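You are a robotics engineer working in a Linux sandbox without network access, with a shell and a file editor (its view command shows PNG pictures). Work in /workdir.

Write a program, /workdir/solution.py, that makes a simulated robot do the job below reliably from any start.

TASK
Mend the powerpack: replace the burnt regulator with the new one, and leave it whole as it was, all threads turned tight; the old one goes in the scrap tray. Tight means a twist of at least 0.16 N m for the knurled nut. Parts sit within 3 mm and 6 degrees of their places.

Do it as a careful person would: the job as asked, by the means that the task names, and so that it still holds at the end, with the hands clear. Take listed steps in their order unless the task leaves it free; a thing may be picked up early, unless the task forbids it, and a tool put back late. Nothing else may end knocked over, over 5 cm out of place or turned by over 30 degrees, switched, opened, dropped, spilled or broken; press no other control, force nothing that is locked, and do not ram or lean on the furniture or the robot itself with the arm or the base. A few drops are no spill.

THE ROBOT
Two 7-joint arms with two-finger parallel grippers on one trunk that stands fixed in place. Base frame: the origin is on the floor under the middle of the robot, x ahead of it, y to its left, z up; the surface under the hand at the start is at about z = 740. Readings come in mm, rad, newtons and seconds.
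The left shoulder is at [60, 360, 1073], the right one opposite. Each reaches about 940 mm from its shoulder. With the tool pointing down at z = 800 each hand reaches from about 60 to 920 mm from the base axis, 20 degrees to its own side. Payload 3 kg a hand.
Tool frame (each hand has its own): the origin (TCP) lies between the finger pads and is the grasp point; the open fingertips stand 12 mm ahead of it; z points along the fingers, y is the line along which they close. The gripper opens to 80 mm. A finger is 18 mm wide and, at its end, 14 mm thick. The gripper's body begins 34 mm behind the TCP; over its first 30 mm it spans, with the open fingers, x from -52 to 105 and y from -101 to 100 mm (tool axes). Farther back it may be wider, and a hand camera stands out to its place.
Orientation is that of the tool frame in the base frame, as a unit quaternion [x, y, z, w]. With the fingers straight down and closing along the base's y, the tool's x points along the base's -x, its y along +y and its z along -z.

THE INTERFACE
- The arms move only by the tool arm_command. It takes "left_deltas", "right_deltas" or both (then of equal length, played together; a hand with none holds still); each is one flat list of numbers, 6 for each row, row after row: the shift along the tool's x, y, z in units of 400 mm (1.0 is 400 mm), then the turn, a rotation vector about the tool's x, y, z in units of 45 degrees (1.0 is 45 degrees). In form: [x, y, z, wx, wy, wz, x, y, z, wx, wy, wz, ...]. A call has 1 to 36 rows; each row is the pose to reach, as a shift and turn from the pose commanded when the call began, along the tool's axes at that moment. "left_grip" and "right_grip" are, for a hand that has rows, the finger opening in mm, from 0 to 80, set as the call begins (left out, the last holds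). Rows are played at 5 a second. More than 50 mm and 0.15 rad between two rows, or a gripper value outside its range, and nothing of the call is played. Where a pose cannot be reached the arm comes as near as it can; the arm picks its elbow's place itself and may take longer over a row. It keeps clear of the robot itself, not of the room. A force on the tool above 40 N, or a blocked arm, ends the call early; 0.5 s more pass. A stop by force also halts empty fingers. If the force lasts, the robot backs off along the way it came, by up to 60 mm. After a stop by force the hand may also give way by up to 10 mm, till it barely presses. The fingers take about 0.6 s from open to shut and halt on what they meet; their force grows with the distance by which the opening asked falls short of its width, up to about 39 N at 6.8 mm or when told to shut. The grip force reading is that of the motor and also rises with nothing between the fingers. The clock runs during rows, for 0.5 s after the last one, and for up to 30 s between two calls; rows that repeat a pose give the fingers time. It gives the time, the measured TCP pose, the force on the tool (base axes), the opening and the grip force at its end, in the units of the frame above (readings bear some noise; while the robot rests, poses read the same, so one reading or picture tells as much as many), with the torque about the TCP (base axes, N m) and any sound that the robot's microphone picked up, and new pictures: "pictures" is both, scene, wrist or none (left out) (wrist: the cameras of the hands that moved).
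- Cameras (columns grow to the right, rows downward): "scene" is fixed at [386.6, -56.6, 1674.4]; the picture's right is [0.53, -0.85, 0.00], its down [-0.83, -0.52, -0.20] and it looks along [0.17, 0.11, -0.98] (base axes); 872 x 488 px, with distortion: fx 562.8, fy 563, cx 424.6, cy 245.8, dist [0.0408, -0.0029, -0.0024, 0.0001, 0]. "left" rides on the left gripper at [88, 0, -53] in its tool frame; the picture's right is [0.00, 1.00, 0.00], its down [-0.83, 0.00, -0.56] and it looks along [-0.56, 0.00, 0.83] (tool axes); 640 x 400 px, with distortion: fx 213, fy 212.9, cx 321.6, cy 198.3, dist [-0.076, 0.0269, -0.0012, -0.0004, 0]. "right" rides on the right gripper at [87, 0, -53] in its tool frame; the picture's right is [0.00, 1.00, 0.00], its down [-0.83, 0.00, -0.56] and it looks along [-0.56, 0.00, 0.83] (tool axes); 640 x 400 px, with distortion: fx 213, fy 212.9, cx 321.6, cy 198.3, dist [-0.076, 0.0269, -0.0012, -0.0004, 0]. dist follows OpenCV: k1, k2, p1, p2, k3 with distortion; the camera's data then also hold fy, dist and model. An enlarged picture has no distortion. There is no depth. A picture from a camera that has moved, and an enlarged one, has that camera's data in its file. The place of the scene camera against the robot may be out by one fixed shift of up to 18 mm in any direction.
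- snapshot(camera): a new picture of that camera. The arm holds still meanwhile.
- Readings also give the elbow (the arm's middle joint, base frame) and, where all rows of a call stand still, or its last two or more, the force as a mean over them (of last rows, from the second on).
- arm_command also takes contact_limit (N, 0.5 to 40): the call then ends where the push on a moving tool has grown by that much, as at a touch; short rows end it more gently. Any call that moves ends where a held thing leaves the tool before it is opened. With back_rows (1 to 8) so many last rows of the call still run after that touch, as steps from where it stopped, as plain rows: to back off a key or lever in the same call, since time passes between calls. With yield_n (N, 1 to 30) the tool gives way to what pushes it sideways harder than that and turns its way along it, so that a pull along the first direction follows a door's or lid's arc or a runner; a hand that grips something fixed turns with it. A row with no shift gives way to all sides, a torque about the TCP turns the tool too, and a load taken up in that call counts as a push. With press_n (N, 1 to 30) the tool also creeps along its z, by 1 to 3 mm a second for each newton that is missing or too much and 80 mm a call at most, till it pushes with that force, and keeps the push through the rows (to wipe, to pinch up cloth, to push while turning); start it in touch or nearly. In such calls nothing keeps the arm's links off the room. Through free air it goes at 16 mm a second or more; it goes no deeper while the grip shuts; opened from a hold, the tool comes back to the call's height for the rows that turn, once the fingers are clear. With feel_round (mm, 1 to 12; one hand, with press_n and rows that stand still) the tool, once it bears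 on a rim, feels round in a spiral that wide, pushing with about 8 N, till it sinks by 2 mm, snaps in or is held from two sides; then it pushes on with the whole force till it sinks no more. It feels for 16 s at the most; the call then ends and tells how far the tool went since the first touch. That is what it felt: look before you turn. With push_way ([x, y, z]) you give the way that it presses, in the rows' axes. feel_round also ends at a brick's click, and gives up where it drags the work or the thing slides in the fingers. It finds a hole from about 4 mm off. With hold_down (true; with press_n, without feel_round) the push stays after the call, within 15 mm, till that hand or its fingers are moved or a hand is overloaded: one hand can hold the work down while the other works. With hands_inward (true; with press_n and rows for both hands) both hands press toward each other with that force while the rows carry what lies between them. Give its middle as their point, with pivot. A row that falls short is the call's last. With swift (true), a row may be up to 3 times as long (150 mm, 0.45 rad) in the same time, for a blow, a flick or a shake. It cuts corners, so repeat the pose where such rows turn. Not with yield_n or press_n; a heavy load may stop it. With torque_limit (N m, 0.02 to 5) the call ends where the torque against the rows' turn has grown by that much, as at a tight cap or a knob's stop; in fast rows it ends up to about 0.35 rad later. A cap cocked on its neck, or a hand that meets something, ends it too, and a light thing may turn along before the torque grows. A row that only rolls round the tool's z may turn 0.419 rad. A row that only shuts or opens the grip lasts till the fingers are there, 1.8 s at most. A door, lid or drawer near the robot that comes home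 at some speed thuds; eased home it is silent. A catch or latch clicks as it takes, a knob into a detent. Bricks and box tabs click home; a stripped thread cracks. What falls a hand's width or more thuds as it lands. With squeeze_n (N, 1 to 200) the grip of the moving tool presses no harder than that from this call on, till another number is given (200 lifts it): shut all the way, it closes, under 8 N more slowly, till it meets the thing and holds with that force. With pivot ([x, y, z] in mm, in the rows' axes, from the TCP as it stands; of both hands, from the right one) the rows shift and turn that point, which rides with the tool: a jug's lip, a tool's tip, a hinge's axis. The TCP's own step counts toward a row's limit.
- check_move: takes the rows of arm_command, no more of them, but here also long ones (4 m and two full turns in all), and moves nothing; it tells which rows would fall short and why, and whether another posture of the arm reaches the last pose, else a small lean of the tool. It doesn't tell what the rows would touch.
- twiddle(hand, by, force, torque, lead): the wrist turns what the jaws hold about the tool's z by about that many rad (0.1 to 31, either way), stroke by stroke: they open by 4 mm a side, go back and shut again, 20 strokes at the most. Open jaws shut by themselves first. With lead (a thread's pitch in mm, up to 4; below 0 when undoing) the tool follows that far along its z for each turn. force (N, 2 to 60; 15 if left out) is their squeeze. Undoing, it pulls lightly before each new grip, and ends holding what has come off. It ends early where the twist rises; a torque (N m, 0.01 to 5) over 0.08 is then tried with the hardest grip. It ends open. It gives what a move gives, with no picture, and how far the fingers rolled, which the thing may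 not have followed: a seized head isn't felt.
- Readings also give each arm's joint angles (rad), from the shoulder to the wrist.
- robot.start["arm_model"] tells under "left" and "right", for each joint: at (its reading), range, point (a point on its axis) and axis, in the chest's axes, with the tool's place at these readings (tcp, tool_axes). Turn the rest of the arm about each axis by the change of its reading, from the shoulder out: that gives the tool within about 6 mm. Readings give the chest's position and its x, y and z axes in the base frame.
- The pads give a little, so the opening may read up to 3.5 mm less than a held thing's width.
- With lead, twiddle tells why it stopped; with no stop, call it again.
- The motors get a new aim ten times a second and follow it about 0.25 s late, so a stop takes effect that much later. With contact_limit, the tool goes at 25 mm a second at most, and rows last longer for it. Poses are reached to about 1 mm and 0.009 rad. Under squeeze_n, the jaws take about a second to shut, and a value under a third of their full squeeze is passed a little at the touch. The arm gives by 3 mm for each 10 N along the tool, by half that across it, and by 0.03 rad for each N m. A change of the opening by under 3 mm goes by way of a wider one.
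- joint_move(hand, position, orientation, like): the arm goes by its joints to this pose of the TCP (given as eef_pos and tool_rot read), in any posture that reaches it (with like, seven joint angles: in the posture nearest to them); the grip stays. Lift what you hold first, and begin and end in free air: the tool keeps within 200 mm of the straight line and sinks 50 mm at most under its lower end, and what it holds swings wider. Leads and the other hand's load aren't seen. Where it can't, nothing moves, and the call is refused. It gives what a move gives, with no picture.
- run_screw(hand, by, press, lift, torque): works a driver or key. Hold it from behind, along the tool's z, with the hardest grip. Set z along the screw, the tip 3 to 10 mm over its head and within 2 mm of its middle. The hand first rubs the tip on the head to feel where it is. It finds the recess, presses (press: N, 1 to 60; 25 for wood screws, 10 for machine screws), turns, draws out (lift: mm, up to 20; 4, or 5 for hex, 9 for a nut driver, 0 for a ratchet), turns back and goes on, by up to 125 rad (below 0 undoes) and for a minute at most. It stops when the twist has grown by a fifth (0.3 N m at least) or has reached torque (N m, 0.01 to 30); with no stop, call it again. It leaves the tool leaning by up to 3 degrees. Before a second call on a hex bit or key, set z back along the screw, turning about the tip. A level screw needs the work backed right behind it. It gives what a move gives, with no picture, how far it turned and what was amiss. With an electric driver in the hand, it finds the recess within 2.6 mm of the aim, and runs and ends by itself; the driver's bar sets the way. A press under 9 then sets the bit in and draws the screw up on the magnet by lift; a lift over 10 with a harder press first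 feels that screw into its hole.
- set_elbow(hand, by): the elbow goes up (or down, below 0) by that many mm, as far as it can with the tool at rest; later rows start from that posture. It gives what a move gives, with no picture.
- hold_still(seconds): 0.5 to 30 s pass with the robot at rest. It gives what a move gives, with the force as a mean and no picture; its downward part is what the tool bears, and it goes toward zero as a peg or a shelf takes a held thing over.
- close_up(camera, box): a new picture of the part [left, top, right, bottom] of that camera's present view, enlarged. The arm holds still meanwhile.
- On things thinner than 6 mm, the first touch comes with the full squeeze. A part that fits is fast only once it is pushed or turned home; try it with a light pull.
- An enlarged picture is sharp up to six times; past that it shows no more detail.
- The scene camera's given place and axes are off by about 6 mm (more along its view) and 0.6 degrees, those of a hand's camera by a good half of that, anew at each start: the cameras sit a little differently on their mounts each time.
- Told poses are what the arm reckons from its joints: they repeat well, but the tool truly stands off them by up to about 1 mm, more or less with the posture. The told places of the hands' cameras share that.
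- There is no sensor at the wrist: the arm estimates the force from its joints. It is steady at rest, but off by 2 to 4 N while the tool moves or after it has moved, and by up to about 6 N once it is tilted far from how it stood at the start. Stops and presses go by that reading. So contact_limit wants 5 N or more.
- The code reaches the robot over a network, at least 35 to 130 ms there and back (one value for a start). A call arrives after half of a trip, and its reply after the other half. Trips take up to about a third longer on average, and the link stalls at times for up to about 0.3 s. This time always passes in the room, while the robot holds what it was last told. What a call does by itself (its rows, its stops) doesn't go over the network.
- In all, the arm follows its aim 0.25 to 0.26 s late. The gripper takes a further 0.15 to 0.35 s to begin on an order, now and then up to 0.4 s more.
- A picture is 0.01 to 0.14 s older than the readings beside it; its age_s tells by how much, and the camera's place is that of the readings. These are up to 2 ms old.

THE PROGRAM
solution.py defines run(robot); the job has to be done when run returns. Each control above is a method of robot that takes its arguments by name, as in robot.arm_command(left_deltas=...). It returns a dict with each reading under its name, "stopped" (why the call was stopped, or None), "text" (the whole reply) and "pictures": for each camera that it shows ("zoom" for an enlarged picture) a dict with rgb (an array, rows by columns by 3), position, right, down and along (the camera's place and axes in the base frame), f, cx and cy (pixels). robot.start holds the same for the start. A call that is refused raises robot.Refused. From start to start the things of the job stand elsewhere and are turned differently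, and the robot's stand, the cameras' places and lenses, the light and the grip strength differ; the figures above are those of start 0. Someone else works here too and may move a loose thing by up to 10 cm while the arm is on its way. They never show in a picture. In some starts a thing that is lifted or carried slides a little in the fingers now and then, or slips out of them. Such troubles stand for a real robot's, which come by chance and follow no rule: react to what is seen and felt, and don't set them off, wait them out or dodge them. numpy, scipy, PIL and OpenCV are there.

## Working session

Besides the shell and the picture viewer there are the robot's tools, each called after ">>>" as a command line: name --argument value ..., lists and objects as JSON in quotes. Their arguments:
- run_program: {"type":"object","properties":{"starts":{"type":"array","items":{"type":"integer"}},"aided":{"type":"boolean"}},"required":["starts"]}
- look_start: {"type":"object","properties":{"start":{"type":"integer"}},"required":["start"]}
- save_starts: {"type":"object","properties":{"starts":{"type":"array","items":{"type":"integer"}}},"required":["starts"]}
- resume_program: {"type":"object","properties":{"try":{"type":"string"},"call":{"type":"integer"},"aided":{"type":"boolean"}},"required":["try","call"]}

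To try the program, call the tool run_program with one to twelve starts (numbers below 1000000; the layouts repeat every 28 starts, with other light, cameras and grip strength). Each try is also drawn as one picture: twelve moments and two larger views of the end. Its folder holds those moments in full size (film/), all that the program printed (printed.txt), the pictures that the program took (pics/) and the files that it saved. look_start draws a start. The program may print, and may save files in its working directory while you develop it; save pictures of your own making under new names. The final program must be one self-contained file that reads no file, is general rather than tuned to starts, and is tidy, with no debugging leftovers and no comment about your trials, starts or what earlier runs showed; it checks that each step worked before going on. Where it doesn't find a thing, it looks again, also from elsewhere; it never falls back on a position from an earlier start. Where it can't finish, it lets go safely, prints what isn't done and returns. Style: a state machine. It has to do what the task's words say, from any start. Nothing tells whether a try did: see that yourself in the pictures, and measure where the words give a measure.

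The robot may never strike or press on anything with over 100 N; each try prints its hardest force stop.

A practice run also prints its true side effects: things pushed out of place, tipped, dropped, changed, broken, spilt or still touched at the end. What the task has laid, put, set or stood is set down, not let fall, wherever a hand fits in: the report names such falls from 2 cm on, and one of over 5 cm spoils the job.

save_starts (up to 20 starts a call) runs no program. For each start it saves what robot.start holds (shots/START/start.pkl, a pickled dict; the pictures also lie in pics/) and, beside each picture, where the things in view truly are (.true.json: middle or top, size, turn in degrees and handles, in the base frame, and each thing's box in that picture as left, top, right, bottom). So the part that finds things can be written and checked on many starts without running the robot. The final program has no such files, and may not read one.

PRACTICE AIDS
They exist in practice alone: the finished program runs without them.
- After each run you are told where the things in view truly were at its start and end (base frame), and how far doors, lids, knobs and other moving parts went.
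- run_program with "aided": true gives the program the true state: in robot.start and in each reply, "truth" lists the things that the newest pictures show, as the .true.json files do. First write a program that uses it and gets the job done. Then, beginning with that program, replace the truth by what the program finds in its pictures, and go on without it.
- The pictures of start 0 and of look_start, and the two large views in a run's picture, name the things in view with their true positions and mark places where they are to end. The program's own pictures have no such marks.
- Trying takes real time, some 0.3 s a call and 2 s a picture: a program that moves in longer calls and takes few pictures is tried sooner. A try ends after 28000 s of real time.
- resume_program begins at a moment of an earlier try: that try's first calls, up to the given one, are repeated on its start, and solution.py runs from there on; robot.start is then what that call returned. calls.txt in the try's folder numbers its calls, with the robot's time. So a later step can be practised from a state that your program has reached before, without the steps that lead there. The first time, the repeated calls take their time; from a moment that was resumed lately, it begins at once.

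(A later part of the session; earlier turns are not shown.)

```bash
cd /workdir && python3 dev/sum.py runs/019_start{7,8,13,16,18,24,26} | cut -c1-200
```

```text
### 019_start7  531.4 #379 END real 809
   FIT_NEW #166 plan new regulator left turn 90 lean 20 skew 0 cost 43 RELAY [767 81 740]
### 019_start8  519.6 #354 END real 764
   MAKE_ROOM #4 roomier [-4 -45 0 0 0 -15]
   MAKE_ROOM #13 TRUTH moved powerpack base [624.0, -116.0, 776.0] -130.0 -> [592.0, -85.0, 776.0] -142.0 0
   MAKE_ROOM #13 TRUTH moved powerpack cover [624.0, -116.0, 785.0] -130.0 -> [592.0, -85.0, 785.0] -142.0 0
   MAKE_ROOM #13 TRUTH moved knurled nut [633.0, -105.0, 812.0] -130.0 -> [603.0, -76.0, 812.0] -145.0 0
   UNDO_NUT #19 glance cover share 0.99/142 step [-1.3 -0.1 0.1] 0.1 ERR [-1.9 -1.1 0.2] yaw -0.3 tilt 0.6/0
   LIFT_SINK #132 glance powerpack base share 0.85/122 step [-1.7 -0.9 -0.4] 0.0 ERR [-2.1 -0.4 -0.4] yaw -0.3 tilt 0.2/0
   FIT_SINK #206 glance powerpack base share 0.86/114 step [-0.2 -0.1 -0.1] -0.1 ERR [-1.9 -0.2 -0.3] yaw -0.2 tilt 0.5/0 load
   PUT_BACK #344 glance knurled nut share 0.56/45 step [-2.6 3.8 -0.1] 0.0 ERR [-2.2 2.4 5.2] yaw 0.0 tilt 0.0/0
   PUT_BACK #346 glance knurled nut share 0.61/46 step [-2.4 1.8 -0.1] -0.0 ERR [-4.7 4.2 5.1] yaw 0.0 tilt 0.0/0
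   PUT_BACK #349 TRUTH moved powerpack base [591.0, -85.0, 776.0] -143.0 -> [621.0, -114.0, 777.0] -131.0 1
   PUT_BACK #349 TRUTH moved new regulator [554.0, -113.0, 769.0] -142.0 -> [591.0, -149.0, 770.0] -131.0 1
   PUT_BACK #349 TRUTH moved powerpack cover [591.0, -85.0, 785.0] -143.0 -> [622.0, -114.0, 786.0] -131.0 1
   PUT_BACK #349 TRUTH moved knurled nut [602.0, -76.0, 812.0] 114.0 -> [631.0, -104.0, 813.0] 125.0 1
### 019_start13  523.5 #335 END real 771
### 019_start16  576.2 #402 END real 868
   MAKE_ROOM #4 roomier [-10 -44 0 0 0 0]
   MAKE_ROOM #13 TRUTH moved powerpack base [752.0, -119.0, 776.0] -148.0 -> [733.0, -87.0, 776.0] -143.0 0
   MAKE_ROOM #13 TRUTH moved powerpack cover [752.0, -119.0, 785.0] -148.0 -> [733.0, -87.0, 785.0] -143.0 0
   MAKE_ROOM #13 TRUTH moved knurled nut [764.0, -111.0, 812.0] -148.0 -> [744.0, -79.0, 812.0] -148.0 0
   SCRAP_OLD #155 glance burnt regulator share 0.64/75 step [-0.4 0.1 0.2] 0.0 ERR [0.0 -0.2 0.8] yaw 0.4 tilt 0.1/0
   FIT_NEW #171 plan new regulator left turn 0 lean 0 skew 0 cost 14 RELAY [678 67 740]
   FIT_NEW #204 glance powerpack base share 0.96/45 step [-1.7 -1.4 -0.1] 0.1 ERR [-2.4 -0.4 -0.4] yaw 0.1 tilt 0.1/0 load
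   FIT_NEW #207 lower new regulator height 25.0
   FIT_SINK #223 TRUTH moved heat sink [623.0, 123.0, 751.0] -143.0 -> [669.0, 48.0, 751.0] -158.0 0
   FIT_SINK #224 glance heat sink share 0.00/102 NONE step [0.0 0.0 0.0] 0.0 ERR [-47.0 75.4 0.0] yaw 14.5 tilt 0.2/0
   FIT_SINK #225 !!!!! SETBACK the heat sink was not where it had been seen
   PUT_BACK #392 glance knurled nut share 0.76/46 step [-2.2 3.5 -0.1] 0.0 ERR [-3.1 3.6 5.2] yaw 0.0 tilt 0.0/0
   PUT_BACK #394 glance knurled nut share 0.54/46 step [-1.0 2.1 0.1] 0.0 ERR [-4.1 5.7 5.3] yaw 0.0 tilt 0.0/0
   PUT_BACK #397 TRUTH moved powerpack base [733.0, -87.0, 776.0] -143.0 -> [747.0, -122.0, 776.0] -148.0 0
   PUT_BACK #397 TRUTH moved new regulator [696.0, -114.0, 769.0] -144.0 -> [709.0, -147.0, 769.0] -148.0 0
   PUT_BACK #397 TRUTH moved heat sink [696.0, -114.0, 788.0] -144.0 -> [709.0, -147.0, 788.0] -148.0 0
   PUT_BACK #397 TRUTH moved powerpack cover [733.0, -87.0, 785.0] -143.0 -> [748.0, -123.0, 785.0] -148.0 0
   PUT_BACK #397 TRUTH moved knurled nut [744.0, -78.0, 812.0] -159.0 -> [759.0, -115.0, 812.0] -163.0 0
### 019_start18  577.5 #434 END real 868
   SCRAP_OLD #195 glance scrap tray share 1.00/34 step [-0.5 1.3 0.2] 0.0 ERR [-1.6 -0.0 0.2] yaw -179.7 tilt 0.1/0 load
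   FIT_NEW #216 load new regulator share 0.63/62 step [-0.1 -0.3 0.9] [-1.2 0.2 1.0] ERR [-0.9 0.4 -0.0] yaw -2.5 tilt 1.7/0
   FIT_NEW #220 load new regulator share 0.77/62 step [0.1 0.2 -0.0] [0.4 -0.1 1.3] ERR [0.5 1.0 0.4] yaw -1.6 tilt 0.4/1
   FIT_SINK #232 glance heat sink share 0.99/102 step [-0.3 0.4 -0.2] 0.1 ERR [-0.1 2.0 -0.2] yaw 0.6 tilt 0.1/0
   FIT_SINK #242 glance powerpack base share 0.96/48 step [-1.7 -1.4 -0.1] -0.0 ERR [-2.1 -0.7 0.1] yaw -0.3 tilt 0.3/0 load
   FIT_SINK #245 lower heat sink height 8.9
   FIT_SINK #249 glance powerpack base share 0.98/45 step [-0.1 0.2 0.2] 0.0 ERR [-2.1 -0.5 0.4] yaw -0.3 tilt 0.3/0 load
   FIT_SINK #252 lower heat sink height 8.6
   FIT_SINK #256 glance powerpack base share 0.96/46 step [0.2 -0.3 -0.1] 0.0 ERR [-1.9 -0.8 0.3] yaw -0.3 tilt 0.3/0 load
   FIT_SINK #259 lower heat sink height 8.8
   FIT_SINK #266 lower heat sink height 3.2
### 019_start24  550.0 #383 END real 811
   MAKE_ROOM #4 roomier [2 -15 0 0 0 0]
   MAKE_ROOM #13 TRUTH moved powerpack base [661.0, -102.0, 776.0] -143.0 -> [653.0, -96.0, 776.0] -143.0 0
   MAKE_ROOM #13 TRUTH moved powerpack cover [661.0, -102.0, 785.0] -143.0 -> [653.0, -96.0, 785.0] -143.0 0
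   MAKE_ROOM #13 TRUTH moved knurled nut [672.0, -93.0, 812.0] -143.0 -> [664.0, -88.0, 812.0] -143.0 0
   SCRAP_OLD #162 glance scrap tray share 0.86/35 step [0.6 3.7 0.2] 0.3 ERR [4.0 1.1 0.1] yaw -0.0 tilt 0.1/0 load
   FIT_SINK #199 TRUTH moved heat sink [679.0, 179.0, 751.0] -173.0 -> [655.0, 227.0, 751.0] -176.0 0
   FIT_SINK #200 glance heat sink share 0.00/102 NONE step [0.0 0.0 0.0] 0.0 ERR [24.6 -47.6 -0.2] yaw 2.6 tilt 0.2/0
   FIT_SINK #201 !!!!! SETBACK the heat sink was not where it had been seen
   PUT_BACK #373 glance knurled nut share 0.57/46 step [-4.6 1.1 -0.2] 0.0 ERR [-3.6 0.6 5.1] yaw 0.0 tilt 0.0/0
   PUT_BACK #375 glance knurled nut share 0.50/46 step [-2.7 0.7 -0.1] 0.0 ERR [-6.3 1.3 5.0] yaw 0.0 tilt 0.0/0
   PUT_BACK #378 TRUTH moved powerpack base [653.0, -96.0, 776.0] -143.0 -> [663.0, -104.0, 776.0] -142.0 0
   PUT_BACK #378 TRUTH moved new regulator [616.0, -124.0, 769.0] -143.0 -> [627.0, -133.0, 769.0] -142.0 0
   PUT_BACK #378 TRUTH moved heat sink [616.0, -124.0, 788.0] -143.0 -> [627.0, -133.0, 788.0] -142.0 0
   PUT_BACK #378 TRUTH moved powerpack cover [653.0, -96.0, 785.0] -143.0 -> [664.0, -105.0, 785.0] -142.0 0
   PUT_BACK #378 TRUTH moved knurled nut [664.0, -88.0, 812.0] -179.0 -> [674.0, -96.0, 812.0] -178.0 0
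### 019_start26  595.8 #387 END real 889
   UNDO_NUT #100 load knurled nut share 0.88/40 step [2.6 0.0 -1.5] [-0.0 0.3 0.0] ERR [-1.9 -1.4 1.9] yaw 0.0 tilt 0.5/1
   SCRAP_OLD #144 plan burnt regulator right turn 0 lean 0 skew 0 cost 42 RELAY [585 -20 740]
   FIT_NEW #204 lower new regulator height 24.1
   FIT_NEW #211 lower new regulator height 23.9
   FIT_NEW #218 lower new regulator height 23.8
   START_NUT #281 load knurled nut share 0.87/39 step [3.5 0.1 -1.2] [-0.1 -0.3 -0.0] ERR [-2.1 -0.9 1.6] yaw 0.0 tilt 0.4/0
```

```bash
cd /workdir && for s in 0 4 11 20 27; do python3 dev/sum.py runs/019_start$s | head -16 | cut -c1-200; done
```

```text
### 019_start0  376.9 #301 END real 553
   FIT_NEW #261 lower new regulator height 1.3
   FIT_SINK #270 glance heat sink share 0.98/102 step [-0.0 1.1 -0.3] 0.0 ERR [-0.6 1.9 -0.6] yaw 0.1 tilt 0.2/0
   FIT_SINK #271 TRUTH moved heat sink [787.0, 165.0, 751.0] 170.0 -> [848.0, 120.0, 751.0] 171.0 0
   FIT_SINK #272 glance heat sink share 0.00/102 NONE step [0.0 0.0 0.0] 0.0 ERR [-61.6 46.9 -0.6] yaw -0.9 tilt 0.2/0
   FIT_SINK #276 !!!!! SETBACK the heat sink was not where it had been seen
   FIT_SINK #276 plan heat sink left turn 180 lean 20 skew 0 cost 24 RELAY [786 166 740]
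   FIT_SINK #278 glance heat sink share 0.78/102 step [-1.0 -0.9 -0.5] -0.9 ERR [-1.3 0.9 -0.5] yaw -179.8 tilt 0.1/0
   FIT_SINK #280 glance heat sink share 0.83/102 step [0.6 -0.2 -1.0] 0.0 ERR [-0.7 0.8 -1.5] yaw -179.8 tilt 0.4/0
   FIT_SINK #285 load heat sink share 0.54/83 step [-0.6 -0.0 -0.8] [-0.3 -0.2 0.0] ERR [-0.7 0.2 -0.2] yaw -179.8 tilt 0.0/0
   FIT_SINK #287 !!!!! SETBACK the heat sink is not in the fingers as it should be
   FIT_SINK #287 load heat sink share 0.44/84 step [0.0 0.0 0.0] [0.0 0.0 0.0] ERR [-0.4 0.1 -0.2] yaw 180.0 tilt 0.1/0
   FIT_SINK #289 !!!!! SETBACK the heat sink is not in the fingers as it should be
   FIT_SINK #289 load heat sink share 0.44/84 step [0.0 0.0 0.0] [0.0 0.0 0.0] ERR [-0.3 0.3 0.2] yaw -179.9 tilt 0.1/0
   FIT_SINK #291 !!!!! SETBACK the heat sink is not in the fingers as it should be
   FIT_SINK #291 load heat sink share 0.43/84 step [0.0 0.0 0.0] [0.0 0.0 0.0] ERR [-0.2 0.3 0.2] yaw -179.9 tilt 0.1/0
### 019_start4  767.2 #612 END real 1084
   MAKE_ROOM #4 roomier [-28 -12 0 0 0 0]
   MAKE_ROOM #13 TRUTH moved powerpack base [697.0, -63.0, 776.0] -93.0 -> [684.0, -39.0, 776.0] -94.0 0
   MAKE_ROOM #13 TRUTH moved powerpack cover [697.0, -63.0, 785.0] -93.0 -> [684.0, -39.0, 785.0] -94.0 0
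   MAKE_ROOM #13 TRUTH moved knurled nut [697.0, -49.0, 812.0] -93.0 -> [685.0, -25.0, 812.0] -93.0 0
   FIT_NEW #175 glance new regulator share 0.77/75 step [1.7 0.7 0.1] -0.1 ERR [-0.1 -0.9 0.2] yaw -179.5 tilt 0.0/0
   FIT_NEW #177 glance new regulator share 0.75/75 step [0.0 0.5 -0.2] -0.0 ERR [-0.0 -0.4 -0.0] yaw -179.5 tilt 0.0/0
   FIT_NEW #182 load new regulator share 0.66/61 step [0.7 0.1 0.0] [0.1 -0.0 -0.1] ERR [-0.2 -0.8 -0.3] yaw -179.6 tilt 0.1/0
   FIT_NEW #184 load new regulator share 0.69/61 step [0.0 0.0 0.0] [0.0 -0.0 0.0] ERR [0.3 -0.5 0.9] yaw -179.7 tilt 0.4/0
   FIT_NEW #187 load new regulator share 0.70/61 step [-0.0 -0.0 0.0] [-0.0 0.0 -0.0] ERR [0.2 -0.7 0.3] yaw -179.7 tilt 0.4/0
   FIT_NEW #188 lower new regulator height 25.3
   FIT_NEW #191 load new regulator share 0.70/61 step [0.0 0.0 -0.0] [0.1 -0.0 0.0] ERR [0.2 -0.2 -0.3] yaw -179.6 tilt 0.3/0
   FIT_NEW #194 load new regulator share 0.67/61 step [-0.1 0.0 0.0] [0.0 0.0 -0.0] ERR [0.4 -0.2 -0.1] yaw -179.6 tilt 0.3/0
   FIT_NEW #195 lower new regulator height 25.2
   FIT_NEW #198 load new regulator share 0.72/61 step [0.0 0.0 -0.0] [0.0 0.1 0.1] ERR [-0.1 -0.5 -0.2] yaw 179.9 tilt 0.6/1
   FIT_NEW #201 load new regulator share 0.69/61 step [-0.0 -0.0 -0.0] [-0.1 0.0 -0.1] ERR [-0.5 -0.6 0.3] yaw -179.7 tilt 0.2/0
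### 019_start11  163.6 #129 END real 265
   LIFT_COVER #109 l 4 {} [610.1 -29.9 865.5] yaw -127 F [1.1 -1.9 0.7] Tz 0.04 gap 0.0 24.2 STOP row 4 (left hand): the held thing left the tool; the commanded pose is now the
   LIFT_COVER #109 !!!!! SETBACK the left arm stopped lifting the cover: row 4 (left hand): the held thing left the tool; the commanded pose is now the measured one
   LIFT_COVER #113 glance cover share 0.19/144 NONE step [-8.0 -2.0 -0.1] -0.3 ERR [-6.7 -2.2 -11.8] yaw -0.2 tilt 0.1/0
   LIFT_COVER #114 !!!!! SETBACK the cover was not where it had been seen
   LIFT_COVER #116 glance cover share 0.26/142 NONE step [-0.0 -2.6 -0.1] 0.1 ERR [14.9 9.9 -12.2] yaw -0.3 tilt 0.3/0
   LIFT_COVER #117 !!!!! SETBACK the cover was not where it had been seen
   LIFT_COVER #119 glance cover share 0.23/144 NONE step [-0.4 7.8 -0.2] -0.3 ERR [9.3 15.1 -12.2] yaw -0.3 tilt 0.2/0
   LIFT_COVER #120 !!!!! SETBACK the cover was not where it had been seen
   LIFT_COVER #122 glance cover share 0.24/144 NONE step [6.3 2.3 -0.2] 0.2 ERR [12.2 13.0 -12.2] yaw -0.1 tilt 0.2/0
   LIFT_COVER #123 !!!!! SETBACK the cover was not where it had been seen
   LIFT_COVER #125 glance cover share 0.22/144 NONE step [0.0 0.4 0.1] 0.0 ERR [6.7 11.0 -12.0] yaw -0.3 tilt 0.1/0
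   LIFT_COVER #126 !!!!! SETBACK the cover was not where it had been seen
   LIFT_COVER #128 glance cover share 0.26/144 NONE step [-0.2 -0.5 -0.1] 0.1 ERR [7.4 15.9 -12.2] yaw -0.1 tilt 0.2/0
   LIFT_COVER #129 !!!!! SETBACK the cover was not where it had been seen
### 019_start20  745.2 #611 END real 1050
   MAKE_ROOM #4 roomier [-45 -2 0 0 0 0]
   MAKE_ROOM #13 TRUTH moved powerpack base [667.0, -27.0, 776.0] -98.0 -> [669.0, 17.0, 776.0] -100.0 0
   MAKE_ROOM #13 TRUTH moved powerpack cover [667.0, -27.0, 785.0] -98.0 -> [669.0, 17.0, 785.0] -100.0 0
   MAKE_ROOM #13 TRUTH moved knurled nut [669.0, -13.0, 812.0] -98.0 -> [671.0, 31.0, 812.0] -99.0 0
   SCRAP_OLD #161 glance scrap tray share 1.00/34 step [0.5 -1.8 -0.1] 0.2 ERR [-1.9 -0.7 -0.2] yaw 179.9 tilt 0.1/0 load
   FIT_NEW #174 glance new regulator share 0.76/75 step [2.3 0.7 -0.0] 0.4 ERR [-0.6 0.7 0.0] yaw -179.5 tilt 0.0/0
   FIT_NEW #176 glance new regulator share 0.75/75 step [0.1 -0.1 -0.2] 0.0 ERR [-0.5 0.6 -0.1] yaw -179.5 tilt 0.0/0
   FIT_NEW #181 load new regulator share 0.66/61 step [-0.3 0.1 0.1] [0.1 0.2 0.0] ERR [-0.2 0.6 -0.7] yaw 179.6 tilt 0.1/0
   FIT_NEW #183 load new regulator share 0.72/61 step [0.0 -0.0 -0.0] [0.0 -0.1 0.1] ERR [0.0 -0.5 -0.0] yaw -179.8 tilt 0.2/0
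   FIT_NEW #186 load new regulator share 0.74/61 step [-0.1 0.0 0.0] [0.1 0.1 0.0] ERR [-0.3 -0.2 -0.3] yaw 179.6 tilt 0.2/0
   FIT_NEW #187 lower new regulator height 25.1
   FIT_NEW #190 load new regulator share 0.70/61 step [0.0 -0.0 -0.0] [-0.1 -0.1 -0.0] ERR [-0.7 -0.2 0.5] yaw -179.8 tilt 0.6/1
   FIT_NEW #193 load new regulator share 0.67/61 step [-0.0 0.0 0.0] [0.0 0.1 -0.1] ERR [0.2 -0.4 0.4] yaw 179.8 tilt 0.2/0
   FIT_NEW #194 lower new regulator height 24.9
   FIT_NEW #197 load new regulator share 0.66/61 step [0.0 -0.0 -0.0] [-0.1 -0.0 -0.0] ERR [-0.3 0.2 -0.6] yaw 179.8 tilt 0.6/1
### 019_start27  569.4 #418 END real 891
   MAKE_ROOM #4 roomier [41 -19 0 0 0 0]
   MAKE_ROOM #13 TRUTH moved powerpack base [786.0, -70.0, 776.0] -151.0 -> [740.0, -72.0, 776.0] -151.0 0
   MAKE_ROOM #13 TRUTH moved powerpack cover [786.0, -70.0, 785.0] -151.0 -> [740.0, -72.0, 785.0] -151.0 0
   MAKE_ROOM #13 TRUTH moved knurled nut [798.0, -63.0, 812.0] -151.0 -> [753.0, -65.0, 812.0] -150.0 0
   START_NUT #246 load knurled nut share 0.90/40 step [1.8 0.2 -1.5] [0.1 -0.4 -0.0] ERR [-2.1 -1.7 1.0] yaw 0.0 tilt 0.3/0
   START_NUT #252 lower knurled nut height 5.3
   PUT_BACK #379 glance knurled nut share 0.72/47 step [-5.5 5.3 0.1] 0.0 ERR [-4.8 4.9 5.3] yaw 0.0 tilt 0.0/0
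   PUT_BACK #381 glance knurled nut share 0.49/47 NONE step [-2.8 2.0 0.1] -0.0 ERR [-7.6 6.9 5.4] yaw 0.0 tilt 0.0/0
   PUT_BACK #382 !!!!! SETBACK the knurled nut was not where it had been seen
   PUT_BACK #385 glance knurled nut share 0.64/47 step [-4.9 5.3 0.0] 0.0 ERR [-4.3 4.5 5.3] yaw 0.0 tilt 0.0/0
   PUT_BACK #387 glance knurled nut share 0.38/47 NONE step [1.7 -0.6 0.1] 0.0 ERR [-2.7 4.0 5.3] yaw 0.0 tilt 0.0/0
   PUT_BACK #388 !!!!! SETBACK the knurled nut was not where it had been seen
   PUT_BACK #391 glance knurled nut share 0.57/47 step [-3.1 3.4 -0.1] 0.0 ERR [-2.5 2.9 5.2] yaw 0.0 tilt 0.0/0
   PUT_BACK #393 glance knurled nut share 0.38/47 NONE step [0.8 -0.8 0.0] -0.0 ERR [-1.6 2.1 5.2] yaw 0.0 tilt 0.0/0
   PUT_BACK #394 !!!!! SETBACK the knurled nut was not where it had been seenTraceback (most recent call last):
  File "/workdir/dev/sum.py", line 22, in <module>
    if show: print('  ',st[:10],re.sub(r"'(left|right)_grip'","g",' '.join(l.split()[1:])).replace("'contact_limit'","cl").replace('stopped in row','row')[:210])
             ~~~~~^^^^^^^^^^^^^^^^^^^^^^^^^^^^^^^^^^^^^^^^^^^^^^^^^^^^^^^^^^^^^^^^^^^^^^^^^^^^^^^^^^^^^^^^^^^^^^^^^^^^^^^^^^^^^^^^^^^^^^^^^^^^^^^^^^^^^^^^^^^^^^^
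BrokenPipeError: [Errno 32] Broken pipe
Traceback (most recent call last):
  File "/workdir/dev/sum.py", line 22, in <module>
    if show: print('  ',st[:10],re.sub(r"'(left|right)_grip'","g",' '.join(l.split()[1:])).replace("'contact_limit'","cl").replace('stopped in row','row')[:210])
             ~~~~~^^^^^^^^^^^^^^^^^^^^^^^^^^^^^^^^^^^^^^^^^^^^^^^^^^^^^^^^^^^^^^^^^^^^^^^^^^^^^^^^^^^^^^^^^^^^^^^^^^^^^^^^^^^^^^^^^^^^^^^^^^^^^^^^^^^^^^^^^^^^^^^
BrokenPipeError: [Errno 32] Broken pipe
```

```bash
cd /workdir && f() { sed "s/'contact_limit'/cl/; s/'\(left\|right\)_grip'/g/; s/'squeeze_n'/sq/; s/STOP stopped.*/STOP/" | awk '{$1="";print}' | cut -c1-165; }; awk '/FIT_NEW/{f=1} /FIT_SINK/{f=0} f' runs/019_start26/log.txt | grep -E "glance|load|lower|STOP|plan" | f; for s in 16 8 27; do echo $s; awk '/MAKE_ROOM/{f=1} /UNDO_NUT/{f=0} f' runs/019_start$s/log.txt | tail -11 | grep -v TRUTH | f; done; echo; grep -h "squeeze_n': 200" runs/019_start*/log.txt | awk '{print $(NF)}' | sort -n | awk '{a[NR]=$1} END{print a[1],a[int(NR/2)],a[NR]}'
```

```text
 #184 plan new regulator right turn 0 lean 10 skew 0 cost 9 [753 -94 761]
 #187 glance powerpack base share 0.88/122 step [0.0 0.5 -0.0] -0.0 ERR [-0.2 1.2 -0.2] yaw -0.4 tilt 0.1/0
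 #190 glance new regulator share 1.00/75 step [2.3 2.3 0.2] 0.5 ERR [0.6 1.5 0.2] yaw 0.0 tilt 0.0/0
 #192 glance new regulator share 1.00/75 step [0.2 -0.3 0.2] 0.0 ERR [0.8 1.2 0.3] yaw 0.1 tilt 0.1/0
 #197 load new regulator share 1.00/61 step [-0.2 0.1 0.3] [-0.0 0.0 -0.2] ERR [-0.4 1.0 0.2] yaw 0.0 tilt 0.2/0
 #200 load new regulator share 1.00/61 step [0.0 0.0 0.0] [0.1 -0.0 -0.0] ERR [0.2 0.8 -0.1] yaw -0.4 tilt 0.2/0
 #201 glance powerpack base share 0.93/60 step [0.1 -0.2 0.0] 0.1 ERR [-0.1 0.9 -0.2] yaw -0.3 tilt 0.2/0 load
 #203 load new regulator share 1.00/61 step [-0.0 -0.0 0.0] [0.0 0.0 0.0] ERR [-0.7 0.8 -0.7] yaw -0.5 tilt 0.2/0
 #204 r 22 {cl: 6} [753.2 -94.0 804.7] yaw -73 F [-0.1 0.6 -0.6] Tz -0.10 gap 33.4 21.8 STOP
 #204 lower new regulator height 24.1
 #207 load new regulator share 1.00/61 step [0.0 0.0 -0.0] [0.0 -0.0 -0.0] ERR [-0.4 0.7 0.3] yaw 0.0 tilt 0.3/0
 #208 glance powerpack base share 0.93/60 step [0.2 -0.0 0.2] -0.1 ERR [0.0 0.9 0.1] yaw -0.4 tilt 0.2/0 load
 #210 load new regulator share 1.00/61 step [-0.0 -0.0 0.0] [-0.0 0.0 0.0] ERR [-0.4 0.3 -0.7] yaw -0.5 tilt 0.2/0
 #211 r 22 {cl: 6} [753.3 -94.3 804.7] yaw -73 F [-1.3 0.2 0.7] Tz -0.15 gap 33.4 21.6 STOP
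 #211 lower new regulator height 23.9
 #214 load new regulator share 1.00/61 step [0.0 0.0 -0.0] [0.0 -0.0 -0.0] ERR [-0.4 0.3 -0.1] yaw -0.4 tilt 0.3/0
 #215 glance powerpack base share 0.95/60 step [-0.1 0.2 0.1] 0.0 ERR [-0.1 1.2 0.1] yaw -0.4 tilt 0.1/0 load
 #217 load new regulator share 1.00/61 step [-0.0 -0.0 0.0] [-0.0 0.0 0.0] ERR [0.2 0.9 0.1] yaw -0.4 tilt 0.4/0
 #218 r 22 {cl: 6} [753.3 -94.3 804.7] yaw -73 F [-0.6 0.1 0.7] Tz -0.10 gap 33.4 21.6 STOP
 #218 lower new regulator height 23.8
 #221 load new regulator share 1.00/61 step [-0.0 -0.0 0.0] [-0.0 0.0 0.0] ERR [-0.0 0.4 -0.2] yaw -0.2 tilt 0.3/0
 #222 glance powerpack base share 0.93/60 step [0.3 -0.0 -0.1] 0.0 ERR [0.1 1.1 -0.0] yaw -0.4 tilt 0.2/0 load
 #224 load new regulator share 1.00/61 step [-0.0 -0.0 0.0] [-0.0 0.0 0.0] ERR [-0.0 0.4 0.7] yaw -0.4 tilt 0.3/0
 #225 r 22 {cl: 6} [752.8 -93.1 780.8] yaw -73 F [0.5 0.4 -0.7] Tz -0.01 gap 33.4 21.5 STOP
 #225 lower new regulator height 0.0
 #229 glance new regulator share 0.89/75 step [0.1 0.2 0.3] -0.0 ERR [0.4 0.3 0.4] yaw -0.4 tilt 0.1/0
16
 #10 glance knurled nut share 0.91/46 step [0.3 -0.5 -0.1] -0.0 ERR [-0.1 0.2 -0.3] yaw 0.0 tilt 0.1/0
 #11 r 6 {cl: 8} [763.6 -110.4 818.1] yaw 122 F [-0.7 0.3 4.6] Tz 0.07 gap 32.0 0.2
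 #12 r 1 {sq: 200, g: 0.0} [763.4 -110.6 818.2] yaw 122 F [-1.8 0.1 5.4] Tz 0.11 gap 23.0 42.0
 #13 r 20 {} [743.2 -77.7 818.5] yaw 122 F [-0.9 -7.4 3.5] Tz 0.03 gap 23.0 42.0
 #14 r 1 {g: 32.0} [743.2 -77.7 818.5] yaw 122 F [0.0 -0.8 2.7] Tz 0.02 gap 32.0 0.0
 #15 r 3 {cl: 10} [742.1 -73.7 840.5] yaw 122 F [-0.1 0.1 0.9] Tz -0.09 gap 32.0 0.0
 #16 r 2 {} [742.3 -73.4 888.3] yaw 122 F [-1.7 -0.7 0.2] Tz 0.02 gap 32.0 0.0
 #17 glance cover share 0.98/140 step [0.8 -1.3 0.4] 4.4 ERR [-1.3 0.8 -0.0] yaw -0.5 tilt 0.2/0
8
 #10 glance knurled nut share 0.87/46 step [-0.1 0.5 -0.2] 0.0 ERR [-0.6 -0.7 -0.3] yaw 0.0 tilt 0.0/0
 #11 l 6 {cl: 8} [632.7 -106.0 819.3] yaw 140 F [-1.4 -0.6 2.8] Tz -0.01 gap 32.0 0.1
 #12 l 1 {sq: 200, g: 0.0} [632.6 -105.9 819.1] yaw 140 F [-1.3 0.4 1.9] Tz -0.01 gap 23.0 43.0
 #13 l 20 {} [602.5 -76.7 819.4] yaw 125 F [1.4 -4.9 0.3] Tz -0.02 gap 23.0 43.5
 #14 l 1 {g: 32.0} [602.9 -75.8 819.5] yaw 125 F [-1.5 -0.7 0.5] Tz -0.03 gap 32.0 0.0
 #15 l 3 {cl: 10} [602.2 -75.7 841.4] yaw 125 F [-1.0 -0.6 0.3] Tz -0.11 gap 32.0 0.0
 #16 l 2 {} [602.4 -75.7 889.3] yaw 125 F [-0.5 0.7 -0.1] Tz -0.14 gap 32.0 0.1
 #17 glance cover share 0.98/140 step [0.8 -0.5 -0.5] 2.3 ERR [-0.5 -1.0 0.1] yaw -0.4 tilt 0.3/0
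27
 #10 glance knurled nut share 0.83/47 step [1.0 -0.5 0.1] -0.0 ERR [1.6 -0.5 -0.5] yaw 0.0 tilt 0.1/0
 #11 r 6 {cl: 8} [799.7 -63.3 821.2] yaw 134 F [2.4 -0.8 0.5] Tz 0.31 gap 32.4 0.1
 #12 r 1 {sq: 200, g: 0.0} [799.4 -63.8 821.1] yaw 134 F [0.9 -1.0 -0.5] Tz 0.23 gap 22.6 43.3
 #13 r 21 {} [753.5 -66.2 821.2] yaw 135 F [2.8 -2.6 -1.3] Tz 0.13 gap 22.6 44.0
 #14 r 1 {g: 32.0} [752.8 -65.5 821.3] yaw 135 F [1.6 -0.8 -1.1] Tz 0.11 gap 32.4 0.0
 #15 r 3 {cl: 10} [752.4 -65.6 843.1] yaw 135 F [1.6 -0.1 -1.3] Tz 0.06 gap 32.4 0.0
 #16 r 2 {} [752.1 -65.9 890.2] yaw 135 F [1.1 -1.1 -1.4] Tz 0.12 gap 32.4 0.1
 #17 glance cover share 1.00/140 step [0.4 1.0 0.0] -1.2 ERR [1.3 -0.2 -0.9] yaw -0.5 tilt 0.3/0

28.6 39.9 44.4
```

```bash
cd /workdir && for s in 7 8 13 16 18 24 26 27; do echo -n "$s: "; awk '/TIGHTEN/{f=1} f' runs/019_start$s/log.txt | grep -E "torque_limit|squeeze_n': 200|PUT_BACK" | grep -E -B1 "STOP|PUT_BACK" | grep -v '^--' | python3 -c "
import sys,re
o=[]
for l in sys.stdin:
    if 'PUT_BACK' in l: o.append('turns '+l.split()[5]); break
    y=re.search(r'yaw (-?\d+)',l).group(1); t=re.search(r\"torque_limit': ([\d.]+)\",l); r=re.search(r'row (\d+)',l); g=re.search(r'gap \S+ (\S+)',l).group(1)
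    o.append((('T'+t.group(1)) if t else 'grip'+g)+'@'+y+(' stop row'+r.group(1) if r else ''))
print(' | '.join(o))"; done; cat runs/019_start11/log.txt | awk '/LIFT_COVER/{f=1} f' | head -18 | cut -c1-170
```

```text
7: T0.15@135 stop row3 | T0.15@4 | T0.15@114 stop row4 | T0.3@99 | T0.15@108 stop row5 | T0.15@6 | T0.15@103 stop row5 | T0.3@101 | T0.15@136 stop row3 | grip42.4@161 | T0.3@121 stop row19 | turns -0.09
8: T0.15@58 | T0.15@-163 stop row3 | grip43.2@-147 | T0.3@-173 stop row14 | turns -0.15
13: T0.15@29 | T0.15@151 stop row4 | grip33.9@-176 | T0.3@178 stop row4 | turns -0.14
16: T0.15@123 | T0.15@125 stop row10 | T0.15@124 | T0.15@-120 stop row3 | T0.15@124 | T0.15@150 stop row10 | T0.15@125 | T0.15@156 stop row10 | T0.3@-139 | T0.15@-174 stop row8 | grip42.3@-80 | T0.3@-83 stop row3 | turns -0.07
18: T0.15@98 | T0.15@119 stop row7 | grip38.0@-158 | T0.3@-165 stop row5 | turns -0.09
24: T0.15@76 stop row8 | T0.15@74 | T0.15@129 stop row5 | T0.15@74 | T0.15@84 stop row8 | grip39.3@-161 | T0.3@-168 stop row4 | turns -0.08
26: T0.15@-100 stop row3 | T0.15@129 | T0.15@137 stop row10 | T0.3@-137 | T0.15@129 stop row10 | T0.15@128 | T0.15@137 stop row10 | grip37.1@-77 | T0.3@-92 stop row9 | turns -0.16
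27: T0.15@-151 stop row5 | T0.3@-146 | T0.15@-114 stop row3 | T0.15@119 | T0.15@178 stop row8 | T0.15@121 | T0.15@-168 stop row7 | T0.3@-143 | T0.15@-176 stop row7 | T0.15@121 | T0.15@-114 stop row3 | T0.3@-143 | T0.15@157 stop row9 | T0.3@-143 | T0.15@129 stop row10 | grip44.3@-83 | T0.3@-109 stop row14 | turns -0.12
 136.8 #101 ===== LIFT_COVER turns 6.03 real 217
 136.8 #101 plan cover left turn 0 lean 0 skew 0 cost 4  [629 -197 740]
 139.8 #102   l 11 {'left_grip': 49.0} [609.9 -29.0 887.7] yaw -127 F [0.8 -1.8 -1.8] Tz 0.03 gap 49.3 0.1   
 139.8 #103 glance cover share 1.00/144  step [-0.3 -0.9 -0.2] -0.0 ERR [-0.3 -0.5 -0.5] yaw -0.2 tilt 0.1/0 
 141.3 #104   l 4 {} [609.8 -29.5 839.9] yaw -127 F [0.0 -1.6 0.0] Tz 0.13 gap 49.3 0.2   
 141.3 #105 glance cover share 1.00/131  step [-0.2 0.2 0.2] 0.1 ERR [-0.4 -0.3 -0.3] yaw -0.1 tilt 0.2/0 
 143.2 #106   l 6 {'contact_limit': 8} [610.0 -29.7 818.3] yaw -127 F [0.1 -2.5 1.2] Tz 0.20 gap 49.3 0.0   
 144.8 #107   l 1 {'squeeze_n': 200, 'left_grip': 0.0} [610.0 -29.7 818.3] yaw -127 F [0.5 -2.1 -0.2] Tz 0.16 gap 39.7 30.4   
 146.0 #108   l 3 {'contact_limit': 12} [609.8 -29.6 833.6] yaw -127 F [1.2 -2.6 -1.7] Tz -0.03 gap 40.3 0.0   
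 147.1 #109   l 4 {} [610.1 -29.9 865.5] yaw -127 F [1.1 -1.9 0.7] Tz 0.04 gap 0.0 24.2  STOP stopped in row 4 (left hand): the held thing left the tool; the commanded po
 147.1 #109 !!!!! SETBACK the left arm stopped lifting the cover: stopped in row 4 (left hand): the held thing left the tool; the commanded pose is now the measured one
 147.1 #109 ===== LIFT_COVER turns 6.03 real 230
 147.1 #109 spot cover None 
 149.9 #110   l 11 {} [679.4 30.9 978.8] yaw 152 F [0.9 -0.3 -1.5] Tz -0.04 gap 0.0 24.3   
 149.9 #111 spot cover [641.3 8.7 740.3] ERR [1.3 -0.3 -11.7] yaw 0.1 tilt 0.0/0
 149.9 #111 plan cover left turn 0 lean 0 skew 0 cost 7  [629 -197 740]
 153.6 #112   l 11 {'left_grip': 49.0} [613.4 -28.8 877.0] yaw -127 F [1.6 0.0 -1.9] Tz 0.06 gap 49.0 0.1   
 153.6 #113 glance cover share 0.19/144 NONE step [-8.0 -2.0 -0.1] -0.3 ERR [-6.7 -2.2 -11.8] yaw -0.2 tilt 0.1/0 
```

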